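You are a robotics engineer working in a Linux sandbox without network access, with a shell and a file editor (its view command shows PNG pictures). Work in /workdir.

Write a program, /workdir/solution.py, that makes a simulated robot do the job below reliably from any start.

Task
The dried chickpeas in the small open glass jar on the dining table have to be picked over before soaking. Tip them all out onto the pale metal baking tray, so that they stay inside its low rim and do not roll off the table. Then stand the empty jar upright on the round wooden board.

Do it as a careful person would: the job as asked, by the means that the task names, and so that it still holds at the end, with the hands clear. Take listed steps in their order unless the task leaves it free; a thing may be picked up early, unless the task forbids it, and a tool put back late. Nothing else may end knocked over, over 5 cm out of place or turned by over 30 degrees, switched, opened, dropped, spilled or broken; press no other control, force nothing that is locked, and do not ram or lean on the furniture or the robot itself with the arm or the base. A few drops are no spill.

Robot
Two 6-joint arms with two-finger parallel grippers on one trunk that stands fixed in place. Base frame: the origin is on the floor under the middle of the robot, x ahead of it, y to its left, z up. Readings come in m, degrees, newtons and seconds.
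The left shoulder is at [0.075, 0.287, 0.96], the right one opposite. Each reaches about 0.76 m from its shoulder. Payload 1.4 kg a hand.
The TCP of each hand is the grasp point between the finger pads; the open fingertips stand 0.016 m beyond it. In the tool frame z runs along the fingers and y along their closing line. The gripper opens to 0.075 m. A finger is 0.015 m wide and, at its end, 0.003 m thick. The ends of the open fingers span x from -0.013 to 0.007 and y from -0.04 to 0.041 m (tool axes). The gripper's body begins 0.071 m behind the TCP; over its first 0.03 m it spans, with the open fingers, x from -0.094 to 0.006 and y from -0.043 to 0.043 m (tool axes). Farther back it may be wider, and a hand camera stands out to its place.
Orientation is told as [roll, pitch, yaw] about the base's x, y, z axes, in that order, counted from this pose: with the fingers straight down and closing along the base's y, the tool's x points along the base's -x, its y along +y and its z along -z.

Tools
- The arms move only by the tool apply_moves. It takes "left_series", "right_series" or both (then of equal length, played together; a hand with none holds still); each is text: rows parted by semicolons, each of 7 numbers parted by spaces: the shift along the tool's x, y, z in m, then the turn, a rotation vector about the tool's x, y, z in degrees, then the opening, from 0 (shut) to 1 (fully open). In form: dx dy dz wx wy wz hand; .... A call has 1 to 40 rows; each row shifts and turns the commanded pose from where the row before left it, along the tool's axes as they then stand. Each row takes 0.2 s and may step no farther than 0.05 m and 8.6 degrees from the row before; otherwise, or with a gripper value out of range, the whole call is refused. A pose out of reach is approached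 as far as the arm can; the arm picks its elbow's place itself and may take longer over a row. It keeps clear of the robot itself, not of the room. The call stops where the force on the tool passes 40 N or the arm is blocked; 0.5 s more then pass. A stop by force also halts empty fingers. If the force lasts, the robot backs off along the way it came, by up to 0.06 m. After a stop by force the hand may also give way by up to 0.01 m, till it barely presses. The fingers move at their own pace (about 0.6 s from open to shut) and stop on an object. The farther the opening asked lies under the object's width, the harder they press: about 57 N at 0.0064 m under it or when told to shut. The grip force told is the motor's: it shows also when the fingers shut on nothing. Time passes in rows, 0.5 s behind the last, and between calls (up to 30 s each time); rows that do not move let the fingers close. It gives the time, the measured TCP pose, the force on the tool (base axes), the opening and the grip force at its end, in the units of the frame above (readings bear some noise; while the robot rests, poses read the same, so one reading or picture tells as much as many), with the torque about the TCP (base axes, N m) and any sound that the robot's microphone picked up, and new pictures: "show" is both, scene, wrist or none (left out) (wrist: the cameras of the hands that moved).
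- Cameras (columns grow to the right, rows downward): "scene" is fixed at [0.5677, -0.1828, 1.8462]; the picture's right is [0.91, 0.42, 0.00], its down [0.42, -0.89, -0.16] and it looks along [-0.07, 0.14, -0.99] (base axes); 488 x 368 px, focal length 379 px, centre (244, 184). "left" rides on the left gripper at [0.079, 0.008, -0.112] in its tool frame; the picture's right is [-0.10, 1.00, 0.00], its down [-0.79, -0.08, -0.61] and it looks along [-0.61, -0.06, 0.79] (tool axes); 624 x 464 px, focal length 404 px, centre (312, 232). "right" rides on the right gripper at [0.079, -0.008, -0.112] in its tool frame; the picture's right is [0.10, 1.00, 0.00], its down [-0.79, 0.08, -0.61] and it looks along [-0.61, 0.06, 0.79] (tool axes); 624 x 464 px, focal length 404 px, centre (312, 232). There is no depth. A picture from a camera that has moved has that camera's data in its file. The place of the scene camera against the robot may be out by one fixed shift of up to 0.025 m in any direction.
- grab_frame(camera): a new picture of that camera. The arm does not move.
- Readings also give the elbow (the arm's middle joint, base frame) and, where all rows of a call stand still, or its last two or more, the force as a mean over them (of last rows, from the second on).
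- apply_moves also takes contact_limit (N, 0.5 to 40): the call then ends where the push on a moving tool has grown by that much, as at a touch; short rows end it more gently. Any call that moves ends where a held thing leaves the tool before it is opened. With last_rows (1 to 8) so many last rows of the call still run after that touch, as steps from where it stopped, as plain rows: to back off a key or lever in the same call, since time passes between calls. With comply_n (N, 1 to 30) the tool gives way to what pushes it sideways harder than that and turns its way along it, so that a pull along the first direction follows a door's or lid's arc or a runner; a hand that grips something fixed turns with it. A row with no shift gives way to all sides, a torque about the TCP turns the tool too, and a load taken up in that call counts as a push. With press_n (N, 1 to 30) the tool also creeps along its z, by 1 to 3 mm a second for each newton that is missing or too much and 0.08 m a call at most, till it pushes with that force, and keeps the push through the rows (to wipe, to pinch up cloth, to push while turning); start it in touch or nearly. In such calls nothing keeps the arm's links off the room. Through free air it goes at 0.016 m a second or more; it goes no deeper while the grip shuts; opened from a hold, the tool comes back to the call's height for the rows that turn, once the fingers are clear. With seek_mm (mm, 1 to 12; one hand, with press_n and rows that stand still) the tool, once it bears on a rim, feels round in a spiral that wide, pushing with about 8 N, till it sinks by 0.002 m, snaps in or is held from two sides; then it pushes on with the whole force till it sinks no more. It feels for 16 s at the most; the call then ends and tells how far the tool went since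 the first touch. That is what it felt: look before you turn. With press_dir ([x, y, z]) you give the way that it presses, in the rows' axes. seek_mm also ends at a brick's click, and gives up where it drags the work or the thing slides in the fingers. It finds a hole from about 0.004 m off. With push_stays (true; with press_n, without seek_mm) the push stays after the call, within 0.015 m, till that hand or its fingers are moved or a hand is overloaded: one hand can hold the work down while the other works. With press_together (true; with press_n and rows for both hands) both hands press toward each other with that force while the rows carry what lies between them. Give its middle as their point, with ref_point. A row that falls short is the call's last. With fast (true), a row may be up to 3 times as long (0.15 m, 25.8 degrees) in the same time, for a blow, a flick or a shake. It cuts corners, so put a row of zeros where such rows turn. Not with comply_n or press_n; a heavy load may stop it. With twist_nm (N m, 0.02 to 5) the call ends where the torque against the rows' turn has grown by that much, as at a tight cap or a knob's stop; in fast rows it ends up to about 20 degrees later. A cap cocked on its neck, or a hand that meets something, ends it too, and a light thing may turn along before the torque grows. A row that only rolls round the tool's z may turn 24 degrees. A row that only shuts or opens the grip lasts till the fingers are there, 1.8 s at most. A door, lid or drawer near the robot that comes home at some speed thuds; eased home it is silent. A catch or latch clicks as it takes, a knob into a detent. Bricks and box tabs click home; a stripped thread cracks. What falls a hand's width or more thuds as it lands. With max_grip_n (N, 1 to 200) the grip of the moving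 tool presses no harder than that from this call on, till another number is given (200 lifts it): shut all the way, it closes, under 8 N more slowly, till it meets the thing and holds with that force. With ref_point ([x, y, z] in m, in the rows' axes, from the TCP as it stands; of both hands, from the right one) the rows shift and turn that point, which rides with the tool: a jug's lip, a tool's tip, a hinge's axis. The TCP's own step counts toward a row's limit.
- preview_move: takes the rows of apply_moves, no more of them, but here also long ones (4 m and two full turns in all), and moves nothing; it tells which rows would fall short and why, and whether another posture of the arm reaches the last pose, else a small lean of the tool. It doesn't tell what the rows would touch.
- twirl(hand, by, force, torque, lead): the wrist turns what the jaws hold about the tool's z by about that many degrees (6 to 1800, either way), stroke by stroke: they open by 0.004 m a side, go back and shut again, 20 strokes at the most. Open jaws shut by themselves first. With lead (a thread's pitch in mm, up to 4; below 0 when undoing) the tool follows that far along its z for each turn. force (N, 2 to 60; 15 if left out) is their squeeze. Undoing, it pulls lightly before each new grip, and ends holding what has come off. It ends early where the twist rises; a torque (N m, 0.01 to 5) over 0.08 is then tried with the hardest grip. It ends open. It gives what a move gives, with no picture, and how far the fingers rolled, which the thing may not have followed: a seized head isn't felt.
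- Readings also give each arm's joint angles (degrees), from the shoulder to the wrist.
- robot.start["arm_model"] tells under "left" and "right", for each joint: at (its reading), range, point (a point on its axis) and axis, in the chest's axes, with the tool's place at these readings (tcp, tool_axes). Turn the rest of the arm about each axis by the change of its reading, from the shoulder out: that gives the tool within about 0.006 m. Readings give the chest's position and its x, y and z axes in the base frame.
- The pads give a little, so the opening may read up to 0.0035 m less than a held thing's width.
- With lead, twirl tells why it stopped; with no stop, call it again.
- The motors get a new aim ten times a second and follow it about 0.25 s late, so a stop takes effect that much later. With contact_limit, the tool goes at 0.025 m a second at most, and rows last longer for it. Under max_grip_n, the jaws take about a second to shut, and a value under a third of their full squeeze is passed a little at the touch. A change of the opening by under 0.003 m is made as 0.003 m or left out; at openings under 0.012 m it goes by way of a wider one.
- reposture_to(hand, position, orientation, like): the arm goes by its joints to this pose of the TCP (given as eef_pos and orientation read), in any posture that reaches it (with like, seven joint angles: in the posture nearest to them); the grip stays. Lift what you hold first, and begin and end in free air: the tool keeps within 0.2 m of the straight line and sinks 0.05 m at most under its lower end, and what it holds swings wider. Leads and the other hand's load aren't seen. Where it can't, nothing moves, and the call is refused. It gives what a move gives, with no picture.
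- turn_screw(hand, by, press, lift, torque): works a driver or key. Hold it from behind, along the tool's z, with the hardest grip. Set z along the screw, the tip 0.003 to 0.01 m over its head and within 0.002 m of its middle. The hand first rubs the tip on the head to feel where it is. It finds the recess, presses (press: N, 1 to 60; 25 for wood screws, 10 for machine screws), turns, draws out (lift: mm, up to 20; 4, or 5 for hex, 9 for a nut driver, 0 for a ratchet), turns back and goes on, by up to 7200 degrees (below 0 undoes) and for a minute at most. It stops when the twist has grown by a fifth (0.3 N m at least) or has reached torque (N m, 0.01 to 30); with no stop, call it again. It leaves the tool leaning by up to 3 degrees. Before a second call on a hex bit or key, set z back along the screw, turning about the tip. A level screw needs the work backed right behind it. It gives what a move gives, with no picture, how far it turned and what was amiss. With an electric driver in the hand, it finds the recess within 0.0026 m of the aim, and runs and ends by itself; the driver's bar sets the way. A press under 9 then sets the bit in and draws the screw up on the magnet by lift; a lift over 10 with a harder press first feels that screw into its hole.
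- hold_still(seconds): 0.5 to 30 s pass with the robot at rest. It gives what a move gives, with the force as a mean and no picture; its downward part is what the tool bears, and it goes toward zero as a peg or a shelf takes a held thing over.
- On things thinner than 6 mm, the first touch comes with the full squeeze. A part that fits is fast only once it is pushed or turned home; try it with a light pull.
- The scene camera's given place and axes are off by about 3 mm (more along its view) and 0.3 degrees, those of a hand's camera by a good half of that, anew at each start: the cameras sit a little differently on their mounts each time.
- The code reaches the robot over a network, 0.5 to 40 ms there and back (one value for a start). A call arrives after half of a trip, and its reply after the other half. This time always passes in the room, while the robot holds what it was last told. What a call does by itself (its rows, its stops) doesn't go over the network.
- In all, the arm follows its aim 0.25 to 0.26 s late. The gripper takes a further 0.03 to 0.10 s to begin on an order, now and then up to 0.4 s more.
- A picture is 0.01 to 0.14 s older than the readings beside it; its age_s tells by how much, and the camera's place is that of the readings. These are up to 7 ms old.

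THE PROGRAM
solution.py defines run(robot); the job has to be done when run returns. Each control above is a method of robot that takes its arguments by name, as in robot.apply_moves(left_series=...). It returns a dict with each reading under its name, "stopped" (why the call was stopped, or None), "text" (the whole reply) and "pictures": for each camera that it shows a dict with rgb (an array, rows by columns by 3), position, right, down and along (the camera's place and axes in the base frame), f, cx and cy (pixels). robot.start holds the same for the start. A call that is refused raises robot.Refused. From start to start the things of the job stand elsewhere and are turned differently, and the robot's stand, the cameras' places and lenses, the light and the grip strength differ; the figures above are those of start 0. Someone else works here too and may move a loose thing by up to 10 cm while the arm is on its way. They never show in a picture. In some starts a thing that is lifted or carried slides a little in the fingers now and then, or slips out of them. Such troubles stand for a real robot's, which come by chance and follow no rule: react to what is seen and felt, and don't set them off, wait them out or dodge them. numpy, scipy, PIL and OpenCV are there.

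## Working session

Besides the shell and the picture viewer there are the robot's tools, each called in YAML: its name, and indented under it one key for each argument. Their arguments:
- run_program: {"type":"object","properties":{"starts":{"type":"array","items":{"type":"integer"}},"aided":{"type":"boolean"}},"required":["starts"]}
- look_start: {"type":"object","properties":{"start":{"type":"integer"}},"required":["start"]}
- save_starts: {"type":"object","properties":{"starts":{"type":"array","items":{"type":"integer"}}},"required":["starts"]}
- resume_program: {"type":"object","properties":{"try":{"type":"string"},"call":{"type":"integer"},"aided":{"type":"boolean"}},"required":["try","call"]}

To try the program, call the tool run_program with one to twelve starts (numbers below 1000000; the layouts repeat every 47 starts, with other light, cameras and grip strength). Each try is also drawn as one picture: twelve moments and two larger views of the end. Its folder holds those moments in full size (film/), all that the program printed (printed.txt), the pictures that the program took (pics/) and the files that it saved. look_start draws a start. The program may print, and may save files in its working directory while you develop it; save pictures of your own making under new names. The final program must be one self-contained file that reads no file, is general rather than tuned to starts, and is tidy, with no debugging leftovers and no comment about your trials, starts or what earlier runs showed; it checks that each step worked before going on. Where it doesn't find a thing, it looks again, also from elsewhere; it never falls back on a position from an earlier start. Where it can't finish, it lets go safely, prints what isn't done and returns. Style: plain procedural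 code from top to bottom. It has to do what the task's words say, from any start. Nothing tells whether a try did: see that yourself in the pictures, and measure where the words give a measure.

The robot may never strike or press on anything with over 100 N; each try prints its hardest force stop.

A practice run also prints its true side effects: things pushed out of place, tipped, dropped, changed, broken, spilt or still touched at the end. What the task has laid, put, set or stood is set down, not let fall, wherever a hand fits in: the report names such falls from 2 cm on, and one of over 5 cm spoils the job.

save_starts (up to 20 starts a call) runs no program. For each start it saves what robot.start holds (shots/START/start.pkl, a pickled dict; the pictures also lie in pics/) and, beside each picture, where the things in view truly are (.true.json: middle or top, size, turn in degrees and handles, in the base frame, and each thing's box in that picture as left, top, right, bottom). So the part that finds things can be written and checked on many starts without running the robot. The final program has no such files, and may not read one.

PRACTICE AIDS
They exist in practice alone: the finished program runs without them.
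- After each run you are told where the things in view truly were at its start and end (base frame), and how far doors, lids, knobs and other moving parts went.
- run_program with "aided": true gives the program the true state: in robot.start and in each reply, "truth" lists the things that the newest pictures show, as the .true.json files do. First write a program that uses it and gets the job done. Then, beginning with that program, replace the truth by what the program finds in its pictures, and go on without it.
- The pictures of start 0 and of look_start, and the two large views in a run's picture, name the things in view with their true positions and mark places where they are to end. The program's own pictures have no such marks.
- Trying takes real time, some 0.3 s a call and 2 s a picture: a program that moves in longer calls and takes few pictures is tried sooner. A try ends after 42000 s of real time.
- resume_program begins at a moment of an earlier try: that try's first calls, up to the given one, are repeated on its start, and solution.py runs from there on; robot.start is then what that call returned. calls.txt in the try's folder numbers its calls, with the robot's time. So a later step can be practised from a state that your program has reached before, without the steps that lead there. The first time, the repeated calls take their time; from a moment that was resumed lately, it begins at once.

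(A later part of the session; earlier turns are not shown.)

```bash
cd /workdir && cat src/d_move.py src/e_plan.py
```

```text
# ---------------------------------------------------------------- moving an arm

def measured_pose(arm):
    reading, hand = arm["shared"]["reading"], arm["hand"]
    axes = Rotation.from_euler("xyz", reading[hand + "_orientation"], degrees=True).as_matrix() @ aim(0, 90)
    return np.array(reading[hand + "_eef_pos"]), axes


def measured_joints(arm):
    return solve_joints(arm, *measured_pose(arm))[0]


def grip_width(arm):
    return arm["shared"]["reading"][arm["hand"] + "_gripper_width"]


def holds_jar(arm):
    return arm["opening"] == 0 and 0.045 < grip_width(arm) < 0.074


def make_arms(robot):
    shared = {"robot": robot, "reading": robot.start}
    arms = {}
    for hand in HANDS:
        arm = dict(arm_geometry(robot.start, hand), hand=hand, shared=shared, opening=1, lead=np.zeros(6), way_up=[])
        arm["command"] = measured_pose(arm)
        arms[hand] = arm
    return arms


def take_picture(arm, camera):
    return arm["shared"]["robot"].grab_frame(camera=camera)["pictures"][camera]


def send_rows(arm, rows):
    series = "; ".join(" ".join("%.6f" % v for v in row) for row in rows)
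    reading = arm["shared"]["robot"].apply_moves(**{arm["hand"] + "_series": series}, show="none")
    arm["shared"]["reading"] = reading
    if reading["stopped"] or "out of reach" in reading["text"]:
        arm["command"], arm["lead"] = measured_pose(arm), np.zeros(6)
        raise Trouble("the %s arm was stopped: %s" % (arm["hand"], reading["stopped"] or "out of reach"))


def work_fingers(arm, openings):
    """Go through these openings with the arm at rest."""
    arm["opening"] = openings[-1]
    send_rows(arm, [[0] * 6 + [opening] for opening in openings])


def play(arm, poses):
    """Command the tool through these poses, in at least one row each."""
    rows, ends = [], []
    tcp, axes = arm["command"]
    for next_tcp, next_axes in poses:
        shift, spin = next_tcp - tcp, Rotation.from_matrix(axes.T @ next_axes).as_rotvec()
        n = int(max(np.linalg.norm(shift) / 0.04, np.degrees(np.linalg.norm(spin)) / 8)) + 1
        for _ in range(n):
            rows.append([*axes.T @ shift / n, *np.degrees(spin) / n, arm["opening"]])
            tcp, axes = tcp + shift / n, axes @ turn(spin / n)
            ends.append((tcp, axes))
    for i in range(0, len(rows), 40):
        send_rows(arm, rows[i:i + 40])
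        arm["command"] = ends[i:i + 40][-1]


def drive(arm, path, lead=None):
    """Run through these joint angles. The soft joints trail, so the command runs ahead by a lead."""
    lead = arm["lead"] if lead is None else np.clip(lead, -4, 4)
    low, high = arm["range"].T + [[0.5], [-0.5]]
    low[2] = np.degrees(arm["bend"]) + 10
    leads = np.linspace(arm["lead"], lead, len(path) + 1)[1:]
    arm["lead"] = lead
    play(arm, [tool_pose(arm, np.clip(q + d, low, high)) for q, d in zip(path, leads)])


def intended_joints(arm):
    return solve_joints(arm, *arm["command"])[0] - arm["lead"]


def lag(arm):
    """The lead that would make up for how far the arm now trails."""
    return solve_joints(arm, *arm["command"])[0] - measured_joints(arm)


def mended_lead(arm):
    return 0.4 * arm["lead"] + 0.6 * lag(arm)


def slide(arm, tcp, axes, step=0.012, lead=None):
    """A short, straight move."""
    start, start_axes = tool_pose(arm, intended_joints(arm))
    spin = Rotation.from_matrix(start_axes.T @ axes).as_rotvec()
    n = int(max(np.linalg.norm(tcp - start) / step, np.degrees(np.linalg.norm(spin)) / 4)) + 1
    share = np.arange(1, n + 1)[:, None] / n
    path, spare = solve_joints(arm, start + (tcp - start) * share, start_axes @ turn(spin * share))
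    if spare[-1] < -4:
        raise Trouble("a pose is out of the %s arm's reach" % arm["hand"])
    drive(arm, path, lead)


def outer_points(arm, tcp, axes):
    """Points that enclose the hand, and the jar if it holds it."""
    points = [HAND_POINTS]
    if holds_jar(arm):
        points += [circle(arm["mouth"] + (along - JAR_HEIGHT / 2) * arm["jar_axis"], arm["jar_axis"], radius)[::6]
                   for along, radius in JAR_PROFILE]
    return tcp[..., None, :] + np.vstack(points) @ np.swapaxes(axes, -1, -2)


def lowest_point(arm, tcp, axes):
    return outer_points(arm, tcp, axes)[..., 2].min(-1)


def travel(arm, tcp, axes, step=6.0, lead=None):
    """A long move by the joints, kept from dipping under its ends or onto the robot's plate."""
    start, goal = intended_joints(arm), solve_joints(arm, within_reach(arm, tcp, axes), axes)[0]
    first, last = lowest_point(arm, *tool_pose(arm, start)), lowest_point(arm, tcp, axes)
    n = int(np.abs((goal - start) * [1.5, 1.5, 1, 1, 1, 1]).max() / step) + 1
    path = []
    for share in np.arange(1, n + 1) / n:
        joints = start + (goal - start) * share
        p, r = tool_pose(arm, joints)
        points = hand_points(p, r)
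        rise = first + (last - first) * share - lowest_point(arm, p, r)
        over_plate = points[points[:, 0] < PLATE_FRONT + 0.02, 2]
        if share < 1 and len(over_plate):
            rise = max(rise, PLATE_TOP + 0.02 - over_plate.min())
        level, spare = solve_joints(arm, within_reach(arm, p + rise * UP, r), r)
        path.append(level if spare > -3 else joints)
    drive(arm, path, lead)


def withdraw(arm, direction, distance):
    """Go straight this way, as far as the arm gets."""
    tcp, axes = tool_pose(arm, intended_joints(arm))
    for length in np.arange(distance, 0.003, -0.01):
        if solve_joints(arm, tcp + length * direction, axes)[1] > -3:
            slide(arm, tcp + length * direction, axes, step=0.016)
            return


def rise_to(arm, height):
    withdraw(arm, UP, height - lowest_point(arm, *measured_pose(arm)))


def park(arm):
    """Draw the empty hand back over its own shoulder, clear of the table and the other arm."""
    yaw = PARK_YAW[arm["hand"]]
    tcp = at_height(arm["base"], PLATE_TOP + 0.22) + 0.2 * heading(yaw)
    if np.linalg.norm(measured_pose(arm)[0] - tcp) > 0.03:
        rise_to(arm, TABLE + JAR_HEIGHT + 0.05)
        travel(arm, tcp, aim(yaw, 55), step=7.5, lead=np.zeros(6))


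# ---------------------------------------------------------------- choosing grips, places and the pour

def seat(pitch):
    """Where the mouth of the held jar is to lie, in tool axes."""
    level = np.cos(np.radians(pitch))
    return aim(0, pitch).T @ [-0.004 * level, 0, 0.055 if pitch < 0 else 0.0075 * abs(level) - 0.002]


def way_back(axes, pitch):
    """The direction from which the open hand comes, so that the jar stays in its camera's view."""
    if pitch > 90:
        return UP
    return axes @ turn([0, np.radians(max(35 - pitch / 2, 0)), 0]) @ [0, 0, -1]


def best_grip(arm, foot, pitch, side=0):
    """The best yaw to hold a jar that stands at foot (one or many), and its merit: usable above zero."""
    pitch = np.clip(pitch, *STANDING_PITCHES)
    if pitch > 120:
        offsets = np.concatenate([s * np.arange(70, 141, 5) for s in ([side] if side else [1, -1])])
        liking, enough = np.where(offsets > 0, 1, 0.84), 15
    else:
        offsets = np.arange(-90, 91, 15)
        liking, enough = 1 / (1 + np.abs(offsets) / 120), 10
    out = foot[..., :2] - arm["base"]
    yaws = np.degrees(np.arctan2(out[..., 1], out[..., 0]))[..., None] + offsets
    axes = aim(yaws, pitch)
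    tcp = foot[..., None, :] + JAR_HEIGHT * UP - axes @ seat(pitch)
    spare = np.min([solve_joints(arm, tcp + lift, axes)[1] - need for lift, need in
                    ((0, 6), (CARRY_HEIGHT * UP, 4), (HOVER * way_back(axes, pitch), 0))], 0)
    spare = np.minimum(spare, 500 * (body_gap(arm, hand_points(tcp, axes)) - 0.02))
    merit = np.where(spare > 0, np.minimum(spare, enough) * liking, spare)
    return np.take_along_axis(yaws, merit.argmax(-1)[..., None], -1)[..., 0], merit.max(-1)


def failures(world, place, what):
    """How often this grip or guess has been tried in vain at this place (one or many)."""
    return sum(np.linalg.norm(place[..., :2] - xy, axis=-1) < 0.035 for xy, tried in world["failed"] if tried == what)


def trust(world, place, grip):
    return 0.6 ** failures(world, place, grip)


def best_carry(arms, world, start, goals, liking):
    """The merit of carrying the jar from start (one or many) to any goal; the best hand, pitch and goal."""
    merits, ways = [], []
    for hand in HANDS:
        for pitch, quality in CARRY_PITCHES.items():
            at_goals = best_grip(arms[hand], goals, pitch)[1] * liking
            merit = np.minimum(best_grip(arms[hand], start, pitch)[1], at_goals.max())
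            merits.append(np.where(merit > 0, merit * quality * trust(world, start, (hand, pitch)), merit))
            ways.append((hand, pitch, goals[at_goals.argmax()]))
    return np.max(merits, 0), ways[np.argmax([merit.max() for merit in merits])]


def foot_at(world, xy):
    return at_height(xy, floor_height(world, xy))


def lying_grip(centre, axis, pitch):
    """The pose in which the hand holds a lying jar (one or many) just as it would hold a standing one."""
    side = 1 if pitch < 90 else -1
    axes = aim(np.degrees(np.arctan2(side * axis[..., 1], side * axis[..., 0])),
               pitch + side * np.degrees(np.arccos(axis[..., 2])))
    return centre + JAR_HEIGHT / 2 * axis - axes @ seat(pitch), axes


def lying_merit(arm, centre, axis, pitch):
    """The merit of this grip on a lying jar (one or many): usable above zero."""
    tcp, axes = lying_grip(centre, axis, pitch)
    return np.min([np.clip(solve_joints(arm, place, axes)[1] - need, None,
                           np.minimum(500 * (body_gap(arm, hand_points(place, axes)) - 0.015), 8))
                   for place, need in ((tcp, 5), (tcp + CARRY_HEIGHT * UP, 3), (centre - axes @ FIRST_LOOK, 0))], 0)


def best_lying_grip(arms, world, centre, axis, pitches):
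    """The merit of taking up the lying jar (one or many) at any of these pitches; the best hand and pitch."""
    merits, grips, places = [], [], stations(arms, world)[0]
    for hand in HANDS:
        for pitch, quality in pitches.items():
            merit = lying_merit(arms[hand], centre, axis, pitch)
            merit = np.minimum(merit, best_grip(arms[hand], places, pitch)[1].max())
            merits.append(np.where(merit > 0, merit * quality * trust(world, centre, (hand, pitch)), merit))
            grips.append((hand, pitch))
    return np.max(merits, 0), grips[np.argmax([merit.max() for merit in merits])]


def board_places(world):
    """Places for the jar around the board's middle, and the liking for each."""
    offsets = np.vstack([[0, 0]] + [r * heading(np.arange(0, 360, 30))[:, :2] for r in (0.02, 0.04)])
    return at_height(world["board"]["at"] + offsets, TABLE + BOARD_HEIGHT), 1 - 6 * np.linalg.norm(offsets, axis=1)


def stations(arms, world):
    """Bare places on the table from which the job can go on, and the liking for each.

    Table is taken to be only where the jar has stood, and between things that have stood on it."""
    grid = PLAN[::4, ::4].reshape(-1, 2)
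    hull = ConvexHull(np.vstack(world["table"])).equations
    inside = np.append(0.035 - (grid @ hull[:, :2].T + hull[:, 2]).max(1), np.ones(len(world["stood"])))
    grid = np.vstack([grid] + world["stood"])
    room = np.min([inside, tray_gap(world, grid), board_gap(world, grid)], 0) - JAR_RADIUS
    places, room = at_height(grid[room > 0.008], TABLE), room[room > 0.008]
    if not len(places):
        raise Trouble("there is no bare place on the table")
    if world["emptied"]:
        onward = best_carry(arms, world, places, *board_places(world))[0]
    else:
        onward = best_grip(arms["right"], places, POUR_PITCH)[1] - POUR_MERIT
    if onward.max() <= 0:
        onward = np.full(len(places), 1.0)
    liking = ramp(onward, 0, 8) * ramp(room, 0, 0.05)
    return places[liking > 0], liking[liking > 0] / liking.max()


def landing_spots(arm, world):
    """Spots for the peas, well inside the tray and at several distances from the arm, the best first."""
    grid = PLAN[::2, ::2].reshape(-1, 2)
    margin, reach = -tray_gap(world, grid), np.linalg.norm(grid - arm["base"], axis=1)
    score = (np.minimum(margin, 0.115) - 0.05 * np.linalg.norm(grid - world["tray"]["at"], axis=1)
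             - 0.5 * np.maximum(reach - 0.62, 0) - 0.3 * np.maximum(0.54 - reach, 0))
    best = [np.argmax(np.where(np.abs(reach - r) < 0.01, score, -1)) for r in np.arange(0.42, 0.75, 0.02)]
    return [grid[i] for i in sorted(best, key=lambda i: -score[i]) if margin[i] > 0.04]


def pour_poses(arm, spot, tilt):
    """All poses in reach that tilt the jar so far, with its lip as low over the spot as is safe."""
    flow, lean = (a.ravel() for a in np.meshgrid(np.arange(-180, 180, 5.0), np.arange(-180, 180, 5.0)))
    jar = Rotation.from_euler("ZYZ", np.stack([flow, tilt + 0 * flow, -lean], 1), degrees=True).as_matrix()
    held = np.vstack([across(arm["jar_axis"]), arm["jar_axis"]])
    out = spot - arm["base"]
    short = max(np.linalg.norm(out) - 0.58, 0) * ramp(tilt, 100, 40)
    lip = at_height(spot - short * unit(out), 0) + heading(flow) * np.interp(tilt, [60, 110], [0.03, -0.045])
    axes = jar @ held
    tcp = lip - np.einsum("nij,nj->ni", jar, NECK_RADIUS * heading(lean) + held @ arm["mouth"])
    points = outer_points(arm, tcp, axes)
    height = TABLE + CARRY_HEIGHT - points[..., 2].min(1)
    joints, spare = solve_joints(arm, tcp + height[:, None] * UP, axes)
    usable = (spare > 4) & (body_gap(arm, points + height[:, None, None] * UP) > 0.02)
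    return joints[usable], height[usable] - TABLE


def chain_poses(arm, spot, tilts):
    """Joint angles for each tilt: the smoothest chain of poses that keeps the peas' fall short, or None."""
    layers, links, cost = [intended_joints(arm)[None]], [], np.zeros(1)
    for tilt in tilts:
        joints, fall = pour_poses(arm, spot, tilt)
        if not len(joints):
            return None
        steps = cdist(joints, layers[-1], "sqeuclidean") / 1e3 + cost
        links.append(steps.argmin(1))
        layers.append(joints)
        cost = steps.min(1) + fall * (100 if 85 < tilt < 150 else 20)
    i, path = cost.argmin(), []
    for joints, link in zip(layers[::-1], links[::-1]):
        path.insert(0, joints[i])
        i = link[i]
    return np.array(path) if np.abs(np.diff(path, axis=0)).max() < 28 else None


def spreading_swings(arm, world, spot):
    """How far the arm's first joint may swing to either side with the peas still landing well inside the rim."""
    out = spot - arm["base"]
    angles = np.linspace(-SPREAD, SPREAD, 21) / np.linalg.norm(out)
    margins = np.array([-tray_gap(world, arm["base"] + flat_turn(angle) @ out) for angle in angles])
    return np.degrees(angles[margins >= min(0.07, margins.max())][[0, -1]]) * arm["sign"][0]


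def plan_pour(arm, world):
    """The spot, the tilts and their joint angles; where the arm falls short, first or last tilts are left out."""
    spots = landing_spots(arm, world)
    for spot, tilts in [(spots[0], TILTS)] + [(s, t) for t in (TILTS[3:], TILTS[5:], TILTS[5:-1]) for s in spots]:
        path = chain_poses(arm, spot, tilts)
        if path is not None:
            return spot, tilts, path
    raise Trouble("the tray is out of the arm's reach")
```

```bash
cd /workdir && cat src/f_job.py
```

```text
# ---------------------------------------------------------------- finding the things

def look_at(arm, world, kinds):
    """Find the tray or the board anew in the scene camera; gives the picture and how far they have moved."""
    picture, moved = take_picture(arm, "scene"), 0
    for kind in kinds:
        found = find_flat_thing(picture, kind)
        if found:
            if kind in world:
                swing = abs(np.sin(found["yaw"] - world[kind]["yaw"])) * TRAY_HALF[0]
                moved = max(moved, np.linalg.norm(found["at"] - world[kind]["at"]) + swing)
            world[kind] = found
            world["table"].append(found["at"] + outline(kind)[0] @ flat_turn(found["yaw"]).T)
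    return picture, moved


def guess_jar(picture, world):
    """Take the likeliest place and axis of the jar; a guess counts for less each time it has been tried in vain.

    From above a lying jar looks nearly square, so each new try takes its axis to run across the one before."""
    peas = [] if world["emptied"] else pea_guesses(picture, world)
    last = world["last_seen"]
    if last is None:
        last = peas[0] if peas else (world["tray"]["at"] + world["board"]["at"]) / 2
    places = [xy for xy in peas if np.linalg.norm(xy - last) < 0.16] + [last] + peas
    places += list(last + 0.1 * heading(np.arange(0, 360, 60))[:, :2])
    guesses = changed_guesses(picture, world["earlier"], last) if world["earlier"] else []
    guesses += [(xy, UP) for xy in places]
    tries = [failures(world, xy, stands(axis)) for xy, axis in guesses]
    best = np.argmin(tries + 0.3 * np.arange(len(guesses)))
    xy, axis = guesses[best]
    world["failed"].append((xy, stands(axis)))
    world.update(jar=xy, axis=turn(UP * np.pi / 2 * tries[best]) @ axis, seen=False)


def survey(arms, world):
    """With the arms out of the way, find the tray, the board and, if its place is in doubt, the jar."""
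    for arm in arms.values():
        park(arm)
    world["picture"], _ = look_at(arms["right"], world, ("tray", "board"))
    if "tray" not in world or "board" not in world:
        raise Trouble("the tray or the board is not to be seen")
    if world["jar"] is None:
        guess_jar(world["picture"], world)


def stands(axis):
    return bool(axis[2] > 0.5)


def jar_seen(world, xy, axis=UP):
    world.update(jar=xy, last_seen=xy, axis=axis, seen=True)


def jar_lost(world, xy):
    world.update(jar=None, last_seen=xy)


# ---------------------------------------------------------------- taking the jar and setting it down

def lean_of(sight):
    """The hand leans against its readings; the standing jar shows by how much."""
    return turn(np.cross(UP, unit(sight["up"])))


def sight_mouth(arm, sight, reach, lean=14):
    """Look for the standing jar's mouth near where it was sighted; gives its place and its axis, or None."""
    tcp = measured_pose(arm)[0]
    guess = tcp + lean_of(sight) @ (sight["mouth"] - tcp)
    ring = find_ring(take_picture(arm, arm["hand"]), guess, unit(sight["up"]), reach, 0.025, lean)
    return ring and (ring["centre"] - tcp, ring["axis"])


def track_jar(arm, world, sight, reach):
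    """Take a new sight of the jar from above it; it has to stand about where the grip was planned for."""
    seen = sight_mouth(arm, sight, reach)
    if not seen:
        world["jar"] = None
        raise Trouble("the jar is not where it was expected")
    sight["up"] = sight["up"] + seen[1]
    sight["mouth"] = measured_pose(arm)[0] + lean_of(sight).T @ seen[0]
    jar_seen(world, sight["mouth"][:2])
    if np.linalg.norm(world["jar"] - sight["planned"]) > 0.045:
        raise Trouble("the jar stands elsewhere")


def hover_over(arm, world, pitch):
    """Look at the standing jar from above it; gives the tool axes for the grip, and the sight."""
    foot = foot_at(world, world["jar"])
    level = aim(best_grip(arm, foot, pitch)[0], pitch)
    sight = {"mouth": foot + JAR_HEIGHT * UP, "up": 0.3 * UP, "planned": foot[:2]}
    travel(arm, sight["mouth"] - level @ seat(pitch) + HOVER * way_back(level, pitch), level)
    track_jar(arm, world, sight, 0.12)
    return level, sight


def close_in(arm, world, pitch):
    """Bring the open fingers around the jar's neck, guided by the hand camera."""
    level, sight = hover_over(arm, world, pitch)
    back, grasp = way_back(level, pitch), -level @ seat(pitch)
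    for _ in range(4):
        slide(arm, sight["mouth"] + grasp + NEAR * back, lean_of(sight) @ level, 0.01, mended_lead(arm))
        track_jar(arm, world, sight, 0.06)
        aside = np.linalg.norm(np.cross(sight["mouth"] + grasp - measured_pose(arm)[0], back))
        if aside < 0.003:
            break
    if aside > 0.007:
        raise Trouble("the hand does not come to rest over the jar")

    for _ in range(4):
        slide(arm, sight["mouth"] + grasp, lean_of(sight) @ level, 0.008, mended_lead(arm))
        tcp, seen = measured_pose(arm)[0], sight_mouth(arm, sight, 0.025, 30)
        if seen:
            mouth = tcp + lean_of(sight).T @ seen[0]
            if np.linalg.norm(mouth[:2] - world["jar"]) > 0.011 or seen[1] @ unit(sight["up"]) < np.cos(0.2):
                raise Trouble("the jar gives way to the fingers")
            sight["mouth"] = mouth
        miss = np.linalg.norm((sight["mouth"] + grasp - tcp) * [1, 1, 1.5])
        if miss < 0.004:
            break
    if miss > 0.014:
        raise Trouble("the fingers do not get down around the jar's neck")
    arm.update(pitch=pitch, mouth=seat(pitch), jar_axis=level.T @ UP, skew=level.T @ lean_of(sight) @ level)


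def close_in_lying(arm, world, pitch):
    """Bring the open fingers down around the neck of the lying jar, guided by the hand camera."""
    centre, axis = foot_at(world, world["jar"]) + JAR_RADIUS * UP, world["axis"]
    axes = lying_grip(centre, axis, pitch)[1]
    travel(arm, centre - axes @ FIRST_LOOK, axes)
    picture = take_picture(arm, arm["hand"])
    fit, centre, axis = max((find_lying(picture, centre, way, 0.02) for way in (axis, -axis)), key=lambda f: f[0])
    if fit < 0.47:
        world["jar"] = None
        raise Trouble("no jar lies where it was expected")
    as_planned = axis @ world["axis"] > 0
    jar_seen(world, centre[:2], unit(axis * [1, 1, 0]))
    if not as_planned:
        raise Trouble("the jar lies the other way round")

    for height in (0.07, 0.04, 0.035, 0.005, 0):
        tcp, axes = lying_grip(centre, axis, pitch)
        slide(arm, tcp + height * UP, axes, 0.01, mended_lead(arm))
        if height > 0.01:
            _, centre, axis = find_lying(take_picture(arm, arm["hand"]), centre, axis, 0.005)
    if np.linalg.norm(measured_pose(arm)[0] - tcp) > 0.012:
        jar_lost(world, centre[:2])
        raise Trouble("the fingers do not get down around the jar's neck")
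    arm.update(pitch=pitch, mouth=seat(pitch), jar_axis=axes.T @ axis, skew=np.eye(3))


def check_hold(arm):
    """Make sure that the jar is still in the fingers, and measure how it sits in them."""
    if not holds_jar(arm):
        raise Trouble("the jar is not in the fingers")
    picture = take_picture(arm, arm["hand"])
    tcp, axes = measured_pose(arm)
    mouth, axis = tcp + axes @ arm["mouth"], axes @ arm["jar_axis"]
    ring = find_ring(picture, mouth, axis, 0.012, 0.015, 40) if (picture["position"] - mouth) @ axis > 0 else None
    if ring:
        arm["mouth"] = axes.T @ (ring["centre"] - tcp)
        arm["jar_axis"] = unit(axes.T @ ring["axis"] * [1, 0, 1])
    return picture, ring


def grip_neck(arm, world):
    """Seat the nearly shut fingers on the jar's shoulder, or they would ride up off the short neck; then shut them.

    The robot takes a brush on both sides for a hold and stops where that ends, which does no harm here."""
    with suppress(Trouble):
        work_fingers(arm, [0.94, 0.88, 0.83, 0.78])
    with suppress(Trouble):
        withdraw(arm, -world["axis"], 0.007)
    with suppress(Trouble):
        work_fingers(arm, [0.73, 0])
    work_fingers(arm, [0])


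def pick_up(arm, world, pitch):
    """Grip the jar's neck and lift the jar a little."""
    world["failed"].append((world["jar"], (arm["hand"], pitch)))
    if stands(world["axis"]):
        close_in(arm, world, pitch)
    else:
        close_in_lying(arm, world, pitch)
    world["placed"] = False
    grip_neck(arm, world)
    if not 0.05 < grip_width(arm) < (0.074 if pitch < 0 else 0.06):
        let_go(arm)
        jar_lost(world, world["jar"])
        raise Trouble("the fingers missed the jar's neck")
    if stands(world["axis"]):
        world["earlier"].append(world["picture"])
        world["stood"].append(world["jar"])
        world["table"].append(world["jar"] + JAR_RADIUS * heading(np.arange(0, 360, 30))[:, :2])
    world["failed"] = []
    axes = tool_pose(arm, intended_joints(arm))[1]
    lifted = within_reach(arm, measured_pose(arm)[0] + CARRY_HEIGHT * UP, axes)
    slide(arm, lifted, axes)
    slide(arm, lifted, axes, lead=lag(arm))
    check_hold(arm)


def let_go(arm):
    work_fingers(arm, [0.74, 0.8, 0.9, 1, 1])
    withdraw(arm, way_back(arm["command"][1], arm["pitch"]), HOVER)


def wrist_side(arm):
    return -np.sign(intended_joints(arm)[5] * arm["sign"][2])


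def carry_over(arm, foot):
    """Bring the jar, upright and low, over this place; gives the pose in which it would stand there."""
    slid = 90 + np.degrees(np.arctan2(arm["jar_axis"][0], -arm["jar_axis"][2])) - arm["pitch"]
    pitch = np.clip(arm["pitch"] + np.sign(slid) * np.clip(abs(slid) - 3, 0, 25), *STANDING_PITCHES)
    axes = aim(best_grip(arm, foot, pitch, wrist_side(arm))[0], pitch) @ arm["skew"]
    tcp = foot + JAR_HEIGHT * UP - axes @ arm["mouth"]
    travel(arm, tcp + CARRY_HEIGHT * UP, axes, step=4)
    return tcp, axes


def touch_down(arm, tcp, axes):
    """Lower the jar toward this pose, or beyond it, till the arm stops following."""
    slide(arm, tcp + 0.018 * UP, axes, step=0.008, lead=lag(arm))
    reached = [measured_pose(arm)[0][2]]
    for height in np.arange(0.012, -0.05, -0.006):
        slide(arm, tcp + height * UP, axes, step=0.004)
        reached.append(measured_pose(arm)[0][2])
        if len(reached) > 2 and reached[-3] - reached[-1] < 0.0025:
            break
    slide(arm, tcp + (height + 0.006) * UP, axes)
    if not holds_jar(arm):
        raise Trouble("the jar is not in the fingers")


def set_down(arm, world, foot):
    """Stand the jar on this place, let go, and see that it stands."""
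    check_hold(arm)
    touch_down(arm, *carry_over(arm, foot))
    tcp, axes = measured_pose(arm)
    sight = {"mouth": tcp + axes @ arm["mouth"], "up": axes @ arm["jar_axis"] + UP}
    jar_lost(world, sight["mouth"][:2])
    let_go(arm)
    seen = sight_mouth(arm, sight, 0.05)
    if seen:
        sight["up"] = seen[1]
        jar_seen(world, (measured_pose(arm)[0] + lean_of(sight).T @ seen[0])[:2])


def lay_down(arms, arm, world):
    """Lay the jar that is held by its body on a bare place, so that a hand can get at its neck."""
    places, liking = stations(arms, world)
    centres, ways = np.broadcast_arrays(places[:, None] + JAR_RADIUS * UP, heading(np.arange(0, 360, 15)))
    onward = best_lying_grip(arms, world, centres, ways, RIGHTING_PITCHES)[0]
    merit = np.min([lying_merit(arm, centres, ways, arm["pitch"]), np.roll(onward, 1, 1), np.roll(onward, -1, 1)], 0)
    best = np.unravel_index(np.argmax(np.where(merit > 0, merit * liking[:, None], merit)), merit.shape)
    tcp, axes = lying_grip(centres[best], ways[best], arm["pitch"])
    travel(arm, tcp + CARRY_HEIGHT * UP, axes, step=4)
    touch_down(arm, tcp, axes)
    jar_seen(world, centres[best][:2], ways[best])
    let_go(arm)


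def put_aside(arms, arm, world):
    """Put the held jar on a bare place from which the job can go on."""
    if arm["pitch"] < 0:
        lay_down(arms, arm, world)
        return
    places, liking = stations(arms, world)
    merit = best_grip(arm, places, arm["pitch"], wrist_side(arm))[1]
    foot = places[np.argmax(np.where(merit > 0, np.minimum(merit, 8) * liking, merit))]
    carry_over(arm, foot)
    set_down(arm, world, foot)


def move_jar(arms, world):
    """Carry the jar to a bare place from which the job can go on."""
    merit, (hand, pitch, foot) = best_carry(arms, world, foot_at(world, world["jar"]), *stations(arms, world))
    if merit < -3:
        world["jar"] = None
        raise Trouble("the jar is out of reach")
    pick_up(arms[hand], world, pitch)
    carry_over(arms[hand], foot)
    set_down(arms[hand], world, foot)


def stand_up(arms, world):
    """Take up a jar that has fallen over and put it on a bare place, upright if the grip allows."""
    centre = foot_at(world, world["jar"]) + JAR_RADIUS * UP
    merit, (hand, pitch) = best_lying_grip(arms, world, centre, world["axis"], RIGHTING_PITCHES | TURNING_PITCHES)
    if merit < -5:
        world["jar"] = None
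        raise Trouble("the fallen jar is out of reach")
    pick_up(arms[hand], world, pitch)
    put_aside(arms, arms[hand], world)


# ---------------------------------------------------------------- the steps of the job

def follow_tilts(arm, path, rows, swings=(0,)):
    for i, joints in enumerate(path):
        goal = joints + [swings[i % len(swings)], 0, 0, 0, 0, 0]
        drive(arm, np.linspace(intended_joints(arm), goal, rows + 1)[1:], mended_lead(arm))
        if not holds_jar(arm):
            raise Trouble("the jar is not in the fingers")
        arm["way_up"].insert(0, joints)


def turn_upright(arm):
    """Take the tilted jar back the way it came, a little higher."""
    poses = [tool_pose(arm, joints) for joints in arm["way_up"]]
    arm["way_up"] = []
    if poses:
        drive(arm, [solve_joints(arm, tcp + 0.01 * UP, axes)[0] for tcp, axes in poses])


def check_seat(arm, world):
    """A jar that has slid to the fingertips is better gripped anew before it is tipped."""
    if (seat(POUR_PITCH) - arm["mouth"]) @ arm["jar_axis"] > 0.009 and world["regrips"] < 2:
        world["regrips"] += 1
        raise Trouble("the jar has slid to the fingertips")


def pour(arm, world):
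    """Tip the held jar slowly over the tray till its mouth shows no more peas; tells whether it did.

    The jar swings from side to side meanwhile, so that the peas do not heap up higher than the rim.
    If peas stay behind, the last tilts are planned anew for the way the jar now sits in the fingers."""
    for _ in range(3):
        check_seat(arm, world)
        spot, tilts, path = plan_pour(arm, world)
        travel(arm, *tool_pose(arm, path[0]), step=4)
        if look_at(arm, world, ("tray",))[1] < 0.015:
            break
    check_hold(arm)
    check_seat(arm, world)
    arm["way_up"] = [path[0]]
    follow_tilts(arm, path[tilts < 90][1::2], 4)
    follow_tilts(arm, path[tilts > 90], 7, spreading_swings(arm, world, spot))
    for _ in range(3):
        work_fingers(arm, [0] * 4)
        picture, ring = check_hold(arm)
        if ring and not shows_peas(picture, ring):
            return True
        steeper = chain_poses(arm, spot, tilts[-3:])
        follow_tilts(arm, path[-3:] if steeper is None else steeper, 4)
    return False


def empty_jar(arms, world):
    arm, start = arms["right"], foot_at(world, world["jar"])
    if best_grip(arm, start, POUR_PITCH)[1] * trust(world, start, ("right", POUR_PITCH)) < POUR_MERIT:
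        move_jar(arms, world)
        return
    pick_up(arm, world, POUR_PITCH)
    world["seen_empty"] = pour(arm, world)
    world["pours"] += 1
    world["emptied"] = world["seen_empty"] or world["pours"] == 3
    turn_upright(arm)
    check_hold(arm)
    put_aside(arms, arm, world)


def is_placed(world):
    return world["placed"] and stands(world["axis"]) and board_gap(world, world["jar"]) < -2 * JAR_RADIUS


def stand_on_board(arms, world):
    """Carry the jar to the board, or a step toward it; if it is there but was not seen standing, look at it."""
    start = foot_at(world, world["jar"])
    merit, (hand, pitch, foot) = best_carry(arms, world, start, *board_places(world))
    if is_placed(world):
        hover_over(arms[hand], world, pitch)
        return
    detour, (_, _, station) = best_carry(arms, world, start, *stations(arms, world))
    if merit <= 0 or (merit < min(CARRY_MERIT, detour / 1.5) and np.linalg.norm(station - start) > 0.04):
        move_jar(arms, world)
        return
    arm = arms[hand]
    pick_up(arm, world, pitch)
    carry_over(arm, foot)
    if look_at(arm, world, ("board",))[1] > 0.02:
        places, liking = board_places(world)
        merit = best_grip(arm, places, pitch)[1] * liking
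        if merit.max() <= 0:
            raise Trouble("the board has been moved out of this grip's reach")
        foot = places[merit.argmax()]
    set_down(arm, world, foot)
    world["placed"] = True


def free_hands(arms, world):
    """Set down a jar that is still held, and open a hand that has lost it."""
    for arm in arms.values():
        if holds_jar(arm):
            turn_upright(arm)
            rise_to(arm, TABLE + CARRY_HEIGHT)
            put_aside(arms, arm, world)
        elif arm["opening"] == 0:
            jar_lost(world, measured_pose(arm)[0][:2])
            arm["way_up"] = []
            rise_to(arm, TABLE + JAR_HEIGHT + 0.03)
            work_fingers(arm, [1])


def run(robot):
    arms = make_arms(robot)
    world = {"jar": None, "axis": UP, "seen": False, "last_seen": None, "earlier": [], "stood": [], "table": [],
             "failed": [], "regrips": 0, "pours": 0, "seen_empty": False, "emptied": False, "placed": False}
    for _ in range(40):
        try:
            free_hands(arms, world)
            survey(arms, world)
            if is_placed(world) and world["seen"]:
                print("Done: the chickpeas lie on the tray and the empty jar stands on the board."
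                      if world["seen_empty"] and peas_on_tray(world["picture"], world)
                      else "Not done: the jar stands on the board, but not all chickpeas are known to be on the tray.")
                return
            if not stands(world["axis"]):
                stand_up(arms, world)
            elif world["emptied"]:
                stand_on_board(arms, world)
            else:
                empty_jar(arms, world)
        except (Trouble, robot.Refused) as trouble:
            print("Taking the job up again:", trouble)
    try:
        free_hands(arms, world)
        for arm in arms.values():
            park(arm)
    except (Trouble, robot.Refused) as trouble:
        print("The hands could not be cleared:", trouble)
    print("Not done:", "the jar is not known to stand on the board." if world["emptied"]
          else "the jar has not been emptied onto the tray, nor stood on the board.")
```

```bash
cd /workdir && ls runs | tail -30 && cat dev/topple.py && cat dev/log.py && awk '/THETA/{p=1} p' runs/032_start3/trace.txt | head -120
```

```text
029_start1
029_start10
029_start13
029_start20
029_start3
029_start31
029_start6
029_start7
030_start1
030_start10
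030_start13
030_start3
030_start6
030_start7
031_start18
031_start20
031_start25
031_start3
031_start33
031_start40
031_start6
031_start7
032_start18
032_start20
032_start25
032_start3
032_start33
032_start40
032_start6
032_start7
# ---- development only: push the emptied jar over, then photograph it
def lying_poses(arm, pitch, at, theta):
    lean = np.arange(-180, 180, 5.0)
    jar = Rotation.from_euler("ZYZ", np.stack([theta + 0 * lean, 70 + 0 * lean, -lean], 1), degrees=True).as_matrix()
    axis = aim(0, pitch).T @ UP
    axes = jar @ np.vstack([across(axis), axis])
    tcp = at_height(at, TABLE + 0.095) + 0.04 * heading(theta) - axes @ seat(pitch)
    pts = hand_points(tcp, axes)
    spare = np.minimum(solve_joints(arm, tcp, axes)[1], solve_joints(arm, tcp - 0.025 * UP, axes)[1])
    spare = np.minimum(np.minimum(spare, 500 * (body_gap(arm, pts) - 0.02)), 500 * (pts[..., 2].min(-1) - TABLE - 0.055))
    i = spare.argmax()
    return spare[i], tcp[i], axes[i]


def knock_over(arms, world, thetas):
    foot = foot_at(world, world["jar"])
    for theta in thetas:
        at = foot[:2] + 0.035 * heading(theta)[:2]
        if min(tray_gap(world, at), board_gap(world, at)) < 0.05 or at[0] < foot[0]:
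            at = foot[:2] + [0.02, 0]
        m, hand, pitch = max((min(best_grip(arms[h], foot, p)[1], lying_poses(arms[h], p, at, theta)[0], 10) * q, h, p) for h in HANDS
                             for p, q in ((80.0, 1), (70.0, .8), (60.0, .6), (50.0, .4), (152.0, .7)))
        if m > 1:
            break
    print("THETA", theta)
    arm = arms[hand]
    pick_up(arm, world, pitch)
    m, tcp, axes = lying_poses(arm, pitch, at, theta)
    travel(arm, tcp, axes)
    slide(arm, tcp - 0.025 * UP, axes, lead=lag(arm))
    with suppress(Trouble):
        work_fingers(arm, [0.74, 0.8, 0.9, 1, 1])
    withdraw(arm, -axes[:, 2], 0.04)
    rise_to(arm, TABLE + 0.13)
    jar_lost(world, foot[:2])


_stand, _stand_up, _lay_down = stand_on_board, stand_up, lay_down


def stand_on_board(arms, world):
    if world.get("knocked"):
        return _stand(arms, world)
    seed = int(arms["right"]["shared"]["robot"].start["pictures"]["scene"]["rgb"].sum())
    knock_over(arms, world, np.random.default_rng(seed).uniform(-110, 110, 30))
    world["knocked"] = True


def stand_up(arms, world):
    """First take it by the body, if that is in reach, and lay it far off with its mouth away."""
    centre = foot_at(world, world["jar"]) + JAR_RADIUS * UP
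    merit, (hand, pitch) = best_lying_grip(arms, world, centre, world["axis"], TURNING_PITCHES)
    if world.get("far") or merit <= 0:
        return _stand_up(arms, world)
    arm = arms[hand]
    pick_up(arm, world, pitch)
    world["far"] = True
    places = stations(arms, world)[0]
    centres, ways = np.broadcast_arrays(places[:, None] + JAR_RADIUS * UP, heading(np.arange(-45, 46, 15)))
    room = np.minimum(tray_gap(world, centres[..., :2]), board_gap(world, centres[..., :2]))
    score = np.where(lying_merit(arm, centres, ways, pitch) > 1, centres[..., 0] + 3 * np.minimum(room, 0.06), 0)
    best = np.unravel_index(score.argmax(), score.shape)
    print("FAR", centres[best], ways[best])
    tcp, axes = lying_grip(centres[best], ways[best], pitch)
    travel(arm, tcp + CARRY_HEIGHT * UP, axes, step=4)
    touch_down(arm, tcp, axes)
    jar_lost(world, centres[best][:2])
    let_go(arm)
# ---- development only
import pickle, time, traceback
np.set_printoptions(precision=4, suppress=True, linewidth=200)
_run = run
LOG = []
TRACE = []
_print = print


def print(*a):
    TRACE.append(" ".join(str(x) for x in a))
    if not TRACE[-1].startswith(("[", " ")):
        _print(TRACE[-1][:110])


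class Proxy:
    def __init__(self, robot):
        self.r, self.start, self.Refused, self.n = robot, robot.start, robot.Refused, 0

    def __getattr__(self, name):
        def call(**kw):
            r = getattr(self.r, name)(**kw)
            self.n += 1
            small = {k: v for k, v in r.items() if k != "pictures"}
            small["pictures"] = {c: {k: v for k, v in p.items() if k != "rgb"} for c, p in (r.get("pictures") or {}).items()}
            LOG.append((name, kw, small))
            msg = "[%d] %s" % (self.n, name if name != "apply_moves" else "")
            for h in HANDS:
                if h + "_series" in kw:
                    rows = kw[h + "_series"].count(";") + 1
                    msg += " t %.1f %s x%d at %s w %.4f gf %.0f F %s" % (r["clock"], h, rows, np.array(r[h + "_eef_pos"]), r[h + "_gripper_width"], r[h + "_gripper_force"], r[h + "_ft_force"])
            if name == "grab_frame":
                msg += " " + kw["camera"]
                t = r.get("truth")
                if isinstance(t, dict):
                    t = t.get("things", t)
                for x in t or []:
                    if "jar" in x["name"]:
                        msg += " TRUE jar %s tilt %s" % (x["centre"], x.get("tilt"))
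            if r.get("stopped"):
                msg += " STOPPED " + str(r["stopped"])
            for k in r:
                if "sound" in k and r[k]:
                    msg += " SOUND " + str(r[k])
            print(msg)
            return r
        return call


def _wrap(name, after=None, before=None):
    inner = globals()[name]

    def outer(*a, **k):
        if before:
            before(*a, **k)
        r = inner(*a, **k)
        if after:
            after(r, *a, **k)
        return r
    globals()[name] = outer


def _true_jar():
    t = LOG[-1][2].get("truth")
    t = t.get("things", t) if isinstance(t, dict) else t
    return next((np.array(x["centre"]) for x in t or [] if "jar" in x["name"]), None)


def _held(r, arm):
    tcp, axes = measured_pose(arm)
    c, t = tcp + axes @ (arm["mouth"] - 0.045 * arm["jar_axis"]), _true_jar()
    print("   HELD mouth %s depth %.1f pitch %.0f tilt %.0f true-read %s" % (np.round(1000 * arm["mouth"], 1), 1000 * arm["mouth"] @ arm["jar_axis"], 90 + np.degrees(np.arctan2(arm["jar_axis"][0], -arm["jar_axis"][2])),
          np.degrees(np.arccos((axes @ arm["jar_axis"])[2])), None if t is None else np.round(1000 * (t - c))))


_wrap("find_ring", lambda r, *a, **k: print("   ring", r and "%s axis %s sup %.2f" % (r["centre"], np.round(r["axis"], 2), r["support"])))
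_wrap("check_hold", _held)
_wrap("chain_poses", lambda r, arm, spot, tilts: print("   spot", spot, tilts[0], tilts[-1], r is not None))
_wrap("spreading_swings", lambda r, arm, world, spot: print("   swings", r, "margin %.3f" % -tray_gap(world, spot)))
_wrap("find_flat_thing", lambda r, p, kind: print("   ", kind, r and "%s yaw %.0f score %.2f" % (r["at"], np.degrees(r["yaw"]), r["score"])))
_wrap("pea_guesses", lambda r, *a: print("    pea guesses", r))
_wrap("changed_guesses", lambda r, *a: print("    changed guesses", r))
_wrap("find_lying", lambda r, *a: print("    lying %.2f %s heading %.0f rise %.0f" % (r[0], r[1], np.degrees(np.arctan2(r[2][1], r[2][0])), np.degrees(np.arcsin(r[2][2])))))
_wrap("best_lying_grip", lambda r, *a: print("    lying grip", "%.1f" % np.max(r[0]), r[1]))
_wrap("guess_jar", lambda r, p, world: print("    guess", world["jar"], world["axis"]))
_wrap("shows_peas", lambda r, *a: print("    PEAS", r))
_wrap("best_carry", lambda r, *a: print("    carry", "%.1f" % np.max(r[0]), r[1]))
_wrap("track_jar", lambda r, arm, world, sight, reach: print("    sight", sight["mouth"], "off", np.round(1000 * (sight["mouth"] - measured_pose(arm)[0]), 1)))
_wrap("pick_up", before=lambda arm, world, pitch: print(" == PICK", arm["hand"], pitch, world["jar"]))
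_wrap("set_down", before=lambda arm, world, foot: print(" == SET", foot))


def run(robot):
    t = time.process_time()
    try:
        _run(Proxy(robot))
    except Exception:
        print("CRASH", traceback.format_exc()[-100:])
        print(" " + traceback.format_exc())
    print(" cpu %.1f" % (time.process_time() - t))
    open("trace.txt", "w").write("\n".join(TRACE) + "\n")
    pickle.dump(LOG, open("log.pkl", "wb"))
THETA -101.01250801006827
 == PICK right 152.0 [ 0.4425 -0.0176]
[59]  t 88.2 right x30 at [ 0.4459 -0.0202  0.9332] w 0.0749 gf 0 F [-1.6, -5.0, 0.3]
[60] grab_frame right TRUE jar [0.435, -0.015, 0.8] tilt 0
   ring [ 0.4369 -0.02    0.8453] axis [0.03 0.01 1.  ] sup 1.00
    sight [ 0.4388 -0.0194  0.8451] off [ -7.1   0.8 -88.1]
[61]  t 90.4 right x6 at [ 0.4433 -0.0208  0.879 ] w 0.0749 gf 0 F [0.2, -0.5, 2.1]
[62] grab_frame right TRUE jar [0.435, -0.015, 0.8] tilt 0
   ring [ 0.4373 -0.0179  0.8445] axis [0.02 0.02 1.  ] sup 0.99
    sight [ 0.438  -0.0175  0.8444] off [ -5.3   3.3 -34.6]
[63]  t 92.1 right x5 at [ 0.4416 -0.0198  0.8416] w 0.0749 gf 0 F [-1.3, -4.4, 2.3]
[64] grab_frame right TRUE jar [0.435, -0.015, 0.8] tilt 0
   ring [ 0.4376 -0.0169  0.8447] axis [0.02 0.02 1.  ] sup 0.94
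[65]  t 93.8 right x4 at [ 0.4407 -0.0199  0.84  ] w 0.0593 gf 6 F [-0.6, -4.3, 1.6]
[66]  t 94.5 right x1 at [ 0.4414 -0.0203  0.8399] w 0.0593 gf 7 F [-1.5, 0.0, 2.5]
[67]  t 95.7 right x2 at [ 0.4424 -0.0181  0.8458] w 0.0543 gf 8 F [0.6, 0.3, -0.7] STOPPED stopped in row 1 (right hand): the held thing left the tool; the commanded pose is now the measured one
[68]  t 97.1 right x1 at [ 0.4423 -0.0182  0.8457] w 0.0540 gf 54 F [-0.8, -4.0, -0.5]
[69]  t 98.4 right x4 at [ 0.4408 -0.0195  0.869 ] w 0.0540 gf 54 F [0.0, 0.4, -3.3]
[70]  t 99.2 right x1 at [ 0.4427 -0.0174  0.8863] w 0.0540 gf 54 F [1.9, 6.4, -3.2]
[71] grab_frame right TRUE jar [0.437, -0.013, 0.84] tilt 1
   ring [ 0.44   -0.0154  0.8866] axis [0.05 0.   1.  ] sup 0.85
   HELD mouth [-1.2  0.1 -3.1] depth 0.2 pitch 155 tilt 2 true-read [-2.  2. -2.]
[72]  t 102.3 right x12 at [ 0.4557 -0.0559  0.8483] w 0.0540 gf 53 F [10.0, 6.8, -2.0]
[73]  t 103.4 right x3 at [ 0.4577 -0.0529  0.8301] w 0.0540 gf 53 F [-3.1, -1.4, -0.8]
[74]  t 105.1 right x5 at [ 0.4598 -0.051   0.8309] w 0.0749 gf 0 F [1.3, 0.7, 0.6]
[75]  t 106.2 right x3 at [ 0.4547 -0.0578  0.8598] w 0.0749 gf 0 F [0.2, 0.7, -2.2]
[76]  t 107.3 right x3 at [ 0.4538 -0.0586  0.902 ] w 0.0749 gf 0 F [1.3, 0.8, -1.5]
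[77]  t 108.1 right x1 at [ 0.4543 -0.0584  0.9134] w 0.0749 gf 0 F [-3.6, -2.6, -2.2]
[78]  t 113.0 right x22 at [ 0.1599 -0.4725  1.1043] w 0.0749 gf 0 F [0.3, 0.6, -2.7]
[79] grab_frame scene TRUE jar [0.471, -0.023, 0.79] tilt 91
    tray [ 0.6958 -0.1284] yaw 45 score 1.00
    board [0.4636 0.2171] yaw 0 score 0.98
    changed guesses [(array([ 0.4625, -0.0396]), array([-0.1305, -0.9914,  0.    ])), (array([ 0.4625, -0.0366]), array([0., 0., 1.]))]
    guess [ 0.4625 -0.0396] [-0.1305 -0.9914  0.    ]
    carry 10.0 ('left', 80.0, array([0.4636, 0.2171, 0.771 ]))
    lying grip 1.6 ('left', -20.0)
 == PICK left -20.0 [ 0.4625 -0.0396]
[80]  t 119.6 left x20 at [0.474  0.0459 0.8988] w 0.0749 gf 0 F [-8.8, 4.5, -2.4]
[81] grab_frame left TRUE jar [0.471, -0.023, 0.79] tilt 91
    lying 0.60 [ 0.4694 -0.045   0.7983] heading -101 rise 4
    lying 0.50 [ 0.4711 -0.0335  0.8018] heading 81 rise 10
[82]  t 124.1 left x9 at [ 0.472  -0.0375  0.8665] w 0.0749 gf 0 F [-9.7, 7.1, -1.2]
[83] grab_frame left TRUE jar [0.471, -0.023, 0.79] tilt 91
    lying 0.44 [ 0.4708 -0.0438  0.7981] heading -101 rise 4
[84]  t 126.5 left x4 at [ 0.4702 -0.0341  0.8214] w 0.0749 gf 0 F [8.5, -5.7, -0.3]
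[85] grab_frame left TRUE jar [0.471, -0.023, 0.79] tilt 91
    lying 0.62 [ 0.4683 -0.0413  0.7968] heading -101 rise 4
[86]  t 128.3 left x1 at [ 0.4683 -0.0323  0.8248] w 0.0749 gf 0 F [10.0, -6.1, -0.7]
[87] grab_frame left TRUE jar [0.471, -0.023, 0.79] tilt 91
    lying 0.60 [ 0.4676 -0.0401  0.797 ] heading -101 rise 4
[88]  t 130.5 left x3 at [ 0.4679 -0.0301  0.7963] w 0.0749 gf 0 F [10.2, -7.0, -1.6]
[89]  t 131.4 left x1 at [ 0.4699 -0.0303  0.7939] w 0.0749 gf 0 F [10.2, -7.4, -1.5]
[90]  t 132.7 left x4 at [ 0.4692 -0.0303  0.793 ] w 0.0711 gf 52 F [5.9, -4.7, -0.8]
[91]  t 133.4 left x1 at [ 0.4685 -0.0272  0.7931] w 0.0711 gf 52 F [-7.7, 2.5, 0.2]
[92]  t 134.3 left x2 at [ 0.4674 -0.024   0.7931] w 0.0711 gf 52 F [-4.7, 2.6, 0.0]
[93]  t 135.0 left x1 at [ 0.4675 -0.024   0.7931] w 0.0711 gf 53 F [-3.9, 2.7, 0.3]
[94]  t 136.4 left x4 at [ 0.4638 -0.0218  0.8184] w 0.0711 gf 53 F [-1.2, 0.4, -4.4]
[95]  t 137.1 left x1 at [ 0.4679 -0.0242  0.8347] w 0.0711 gf 53 F [1.4, -1.0, -2.2]
[96] grab_frame left TRUE jar [0.469, -0.016, 0.831] tilt 91
   HELD mouth [-53.    0.   15.3] depth 55.0 pitch -20 tilt 86 true-read [ 3. 18. -8.]
    carry 10.0 ('left', 80.0, array([0.4636, 0.2171, 0.771 ]))
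FAR [0.544 0.01  0.791] [ 0.7071 -0.7071 -0.    ]
[97]  t 140.3 left x13 at [0.5399 0.0146 0.8413] w 0.0711 gf 52 F [12.4, -7.0, -0.1]
[98]  t 141.5 left x3 at [0.5315 0.0202 0.7981] w 0.0711 gf 52 F [-11.9, 5.7, -2.0]
[99]  t 142.4 left x2 at [0.5341 0.0184 0.7988] w 0.0711 gf 52 F [-4.5, 3.4, -0.5]
[100]  t 143.3 left x2 at [0.5351 0.0175 0.7969] w 0.0711 gf 53 F [-2.0, 0.6, -0.2]
[101]  t 144.0 left x1 at [0.5366 0.0164 0.8026] w 0.0711 gf 52 F [-10.1, 5.3, -1.6]
[102]  t 145.5 left x5 at [0.5382 0.0161 0.8064] w 0.0749 gf 0 F [-6.3, 3.7, 0.3]
[103]  t 146.4 left x2 at [0.5494 0.0086 0.8313] w 0.0749 gf 0 F [-10.2, 6.4, -1.7]
[104]  t 151.2 left x21 at [0.2603 0.3307 1.1048] w 0.0749 gf 0 F [-0.6, 0.9, -2.7]
[105] grab_frame scene TRUE jar [0.564, 0.054, 0.791] tilt 90
    tray [ 0.6959 -0.1284] yaw 45 score 1.00
    board [0.4633 0.2175] yaw 0 score 0.98
    changed guesses [(array([0.543, 0.027]), array([ 0.7071, -0.7071,  0.    ])), (array([0.555, 0.051]), array([0., 0., 1.]))]
    guess [0.543 0.027] [ 0.7071 -0.7071  0.    ]
    carry 10.0 ('left', 80.0, array([0.4633, 0.2175, 0.771 ]))
    lying grip 1.6 ('left', -20.0)
    carry 10.0 ('left', 80.0, array([0.4633, 0.2175, 0.771 ]))
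    lying grip 1.6 ('left', -20.0)
 == PICK left -20.0 [0.543 0.027]
[106]  t 157.5 left x17 at [0.4833 0.0883 0.8981] w 0.0749 gf 0 F [-6.6, 3.4, -1.1]
[107] grab_frame left TRUE jar [0.564, 0.054, 0.791] tilt 90
    lying 0.54 [0.5684 0.031  0.8014] heading -52 rise 3
    lying 0.46 [0.5735 0.0283 0.785 ] heading 139 rise 4
Taking the job up again: a pose is out of the left arm's reach
[108]  t 160.5 left x1 at [0.4842 0.0879 0.913 ] w 0.0749 gf 0 F [-5.6, 3.0, -1.1]
[109]  t 163.8 left x14 at [0.257  0.3314 1.1033] w 0.0749 gf 0 F [-0.1, -0.6, -2.1]
[110] grab_frame scene TRUE jar [0.564, 0.054, 0.791] tilt 90
    tray [ 0.6958 -0.1284] yaw 45 score 1.00
    board [0.4633 0.2177] yaw 0 score 0.98
    carry 10.0 ('left', 80.0, array([0.4633, 0.2177, 0.771 ]))
    lying grip 1.6 ('left', -35.0)
    carry 10.0 ('left', 80.0, array([0.4633, 0.2177, 0.771 ]))
    lying grip 1.6 ('left', -35.0)
 == PICK left -35.0 [0.5684 0.031 ]
[111]  t 168.0 left x15 at [0.4977 0.1168 0.8722] w 0.0749 gf 0 F [-7.6, 2.7, 0.7]
[112] grab_frame left TRUE jar [0.564, 0.054, 0.791] tilt 90
    lying 0.47 [0.5689 0.0344 0.8064] heading -50 rise 3
    lying 0.42 [0.5584 0.0455 0.8061] heading 129 rise 2
Taking the job up again: no jar lies where it was expected
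[113]  t 171.2 left x3 at [0.4994 0.1179 0.898 ] w 0.0749 gf 0 F [-2.7, 0.1, -2.7]
[114]  t 174.1 left x12 at [0.2588 0.3297 1.1047] w 0.0749 gf 0 F [2.2, -1.1, -1.5]
[115] grab_frame scene TRUE jar [0.564, 0.054, 0.791] tilt 90
    tray [ 0.6958 -0.1284] yaw 45 score 1.00
    board [0.4635 0.2176] yaw 0 score 0.98
    changed guesses [(array([0.5404, 0.027 ]), array([ 0.7071, -0.7071,  0.    ])), (array([0.5524, 0.054 ]), array([0., 0., 1.]))]
    guess [0.5524 0.054 ] [0. 0. 1.]
    carry 5.5 ('left', 60.0, array([0.4635, 0.2176, 0.771 ]))
    carry 10.0 ('left', 80.0, array([0.4635, 0.2176, 0.771 ]))
    carry 5.5 ('left', 60.0, array([ 0.432, -0.022,  0.755]))
 == PICK left 60.0 [0.5524 0.054 ]
[116]  t 180.3 left x17 at [0.5201 0.0676 0.9275] w 0.0749 gf 0 F [-6.5, 3.4, -2.3]
[117] grab_frame left TRUE jar [0.564, 0.054, 0.791] tilt 90
   ring None
Taking the job up again: the jar is not where it was expected
[118]  t 184.1 left x14 at [0.2578 0.3311 1.1058] w 0.0749 gf 0 F [0.1, -1.1, -1.7]
[119] grab_frame scene TRUE jar [0.564, 0.054, 0.791] tilt 90
    tray [ 0.6957 -0.1284] yaw 45 score 1.00
    board [0.4635 0.2176] yaw 0 score 0.98
    changed guesses [(array([0.5404, 0.03  ]), array([-0.6088,  0.7934,  0.    ])), (array([0.5554, 0.054 ]), array([0., 0., 1.]))]
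```

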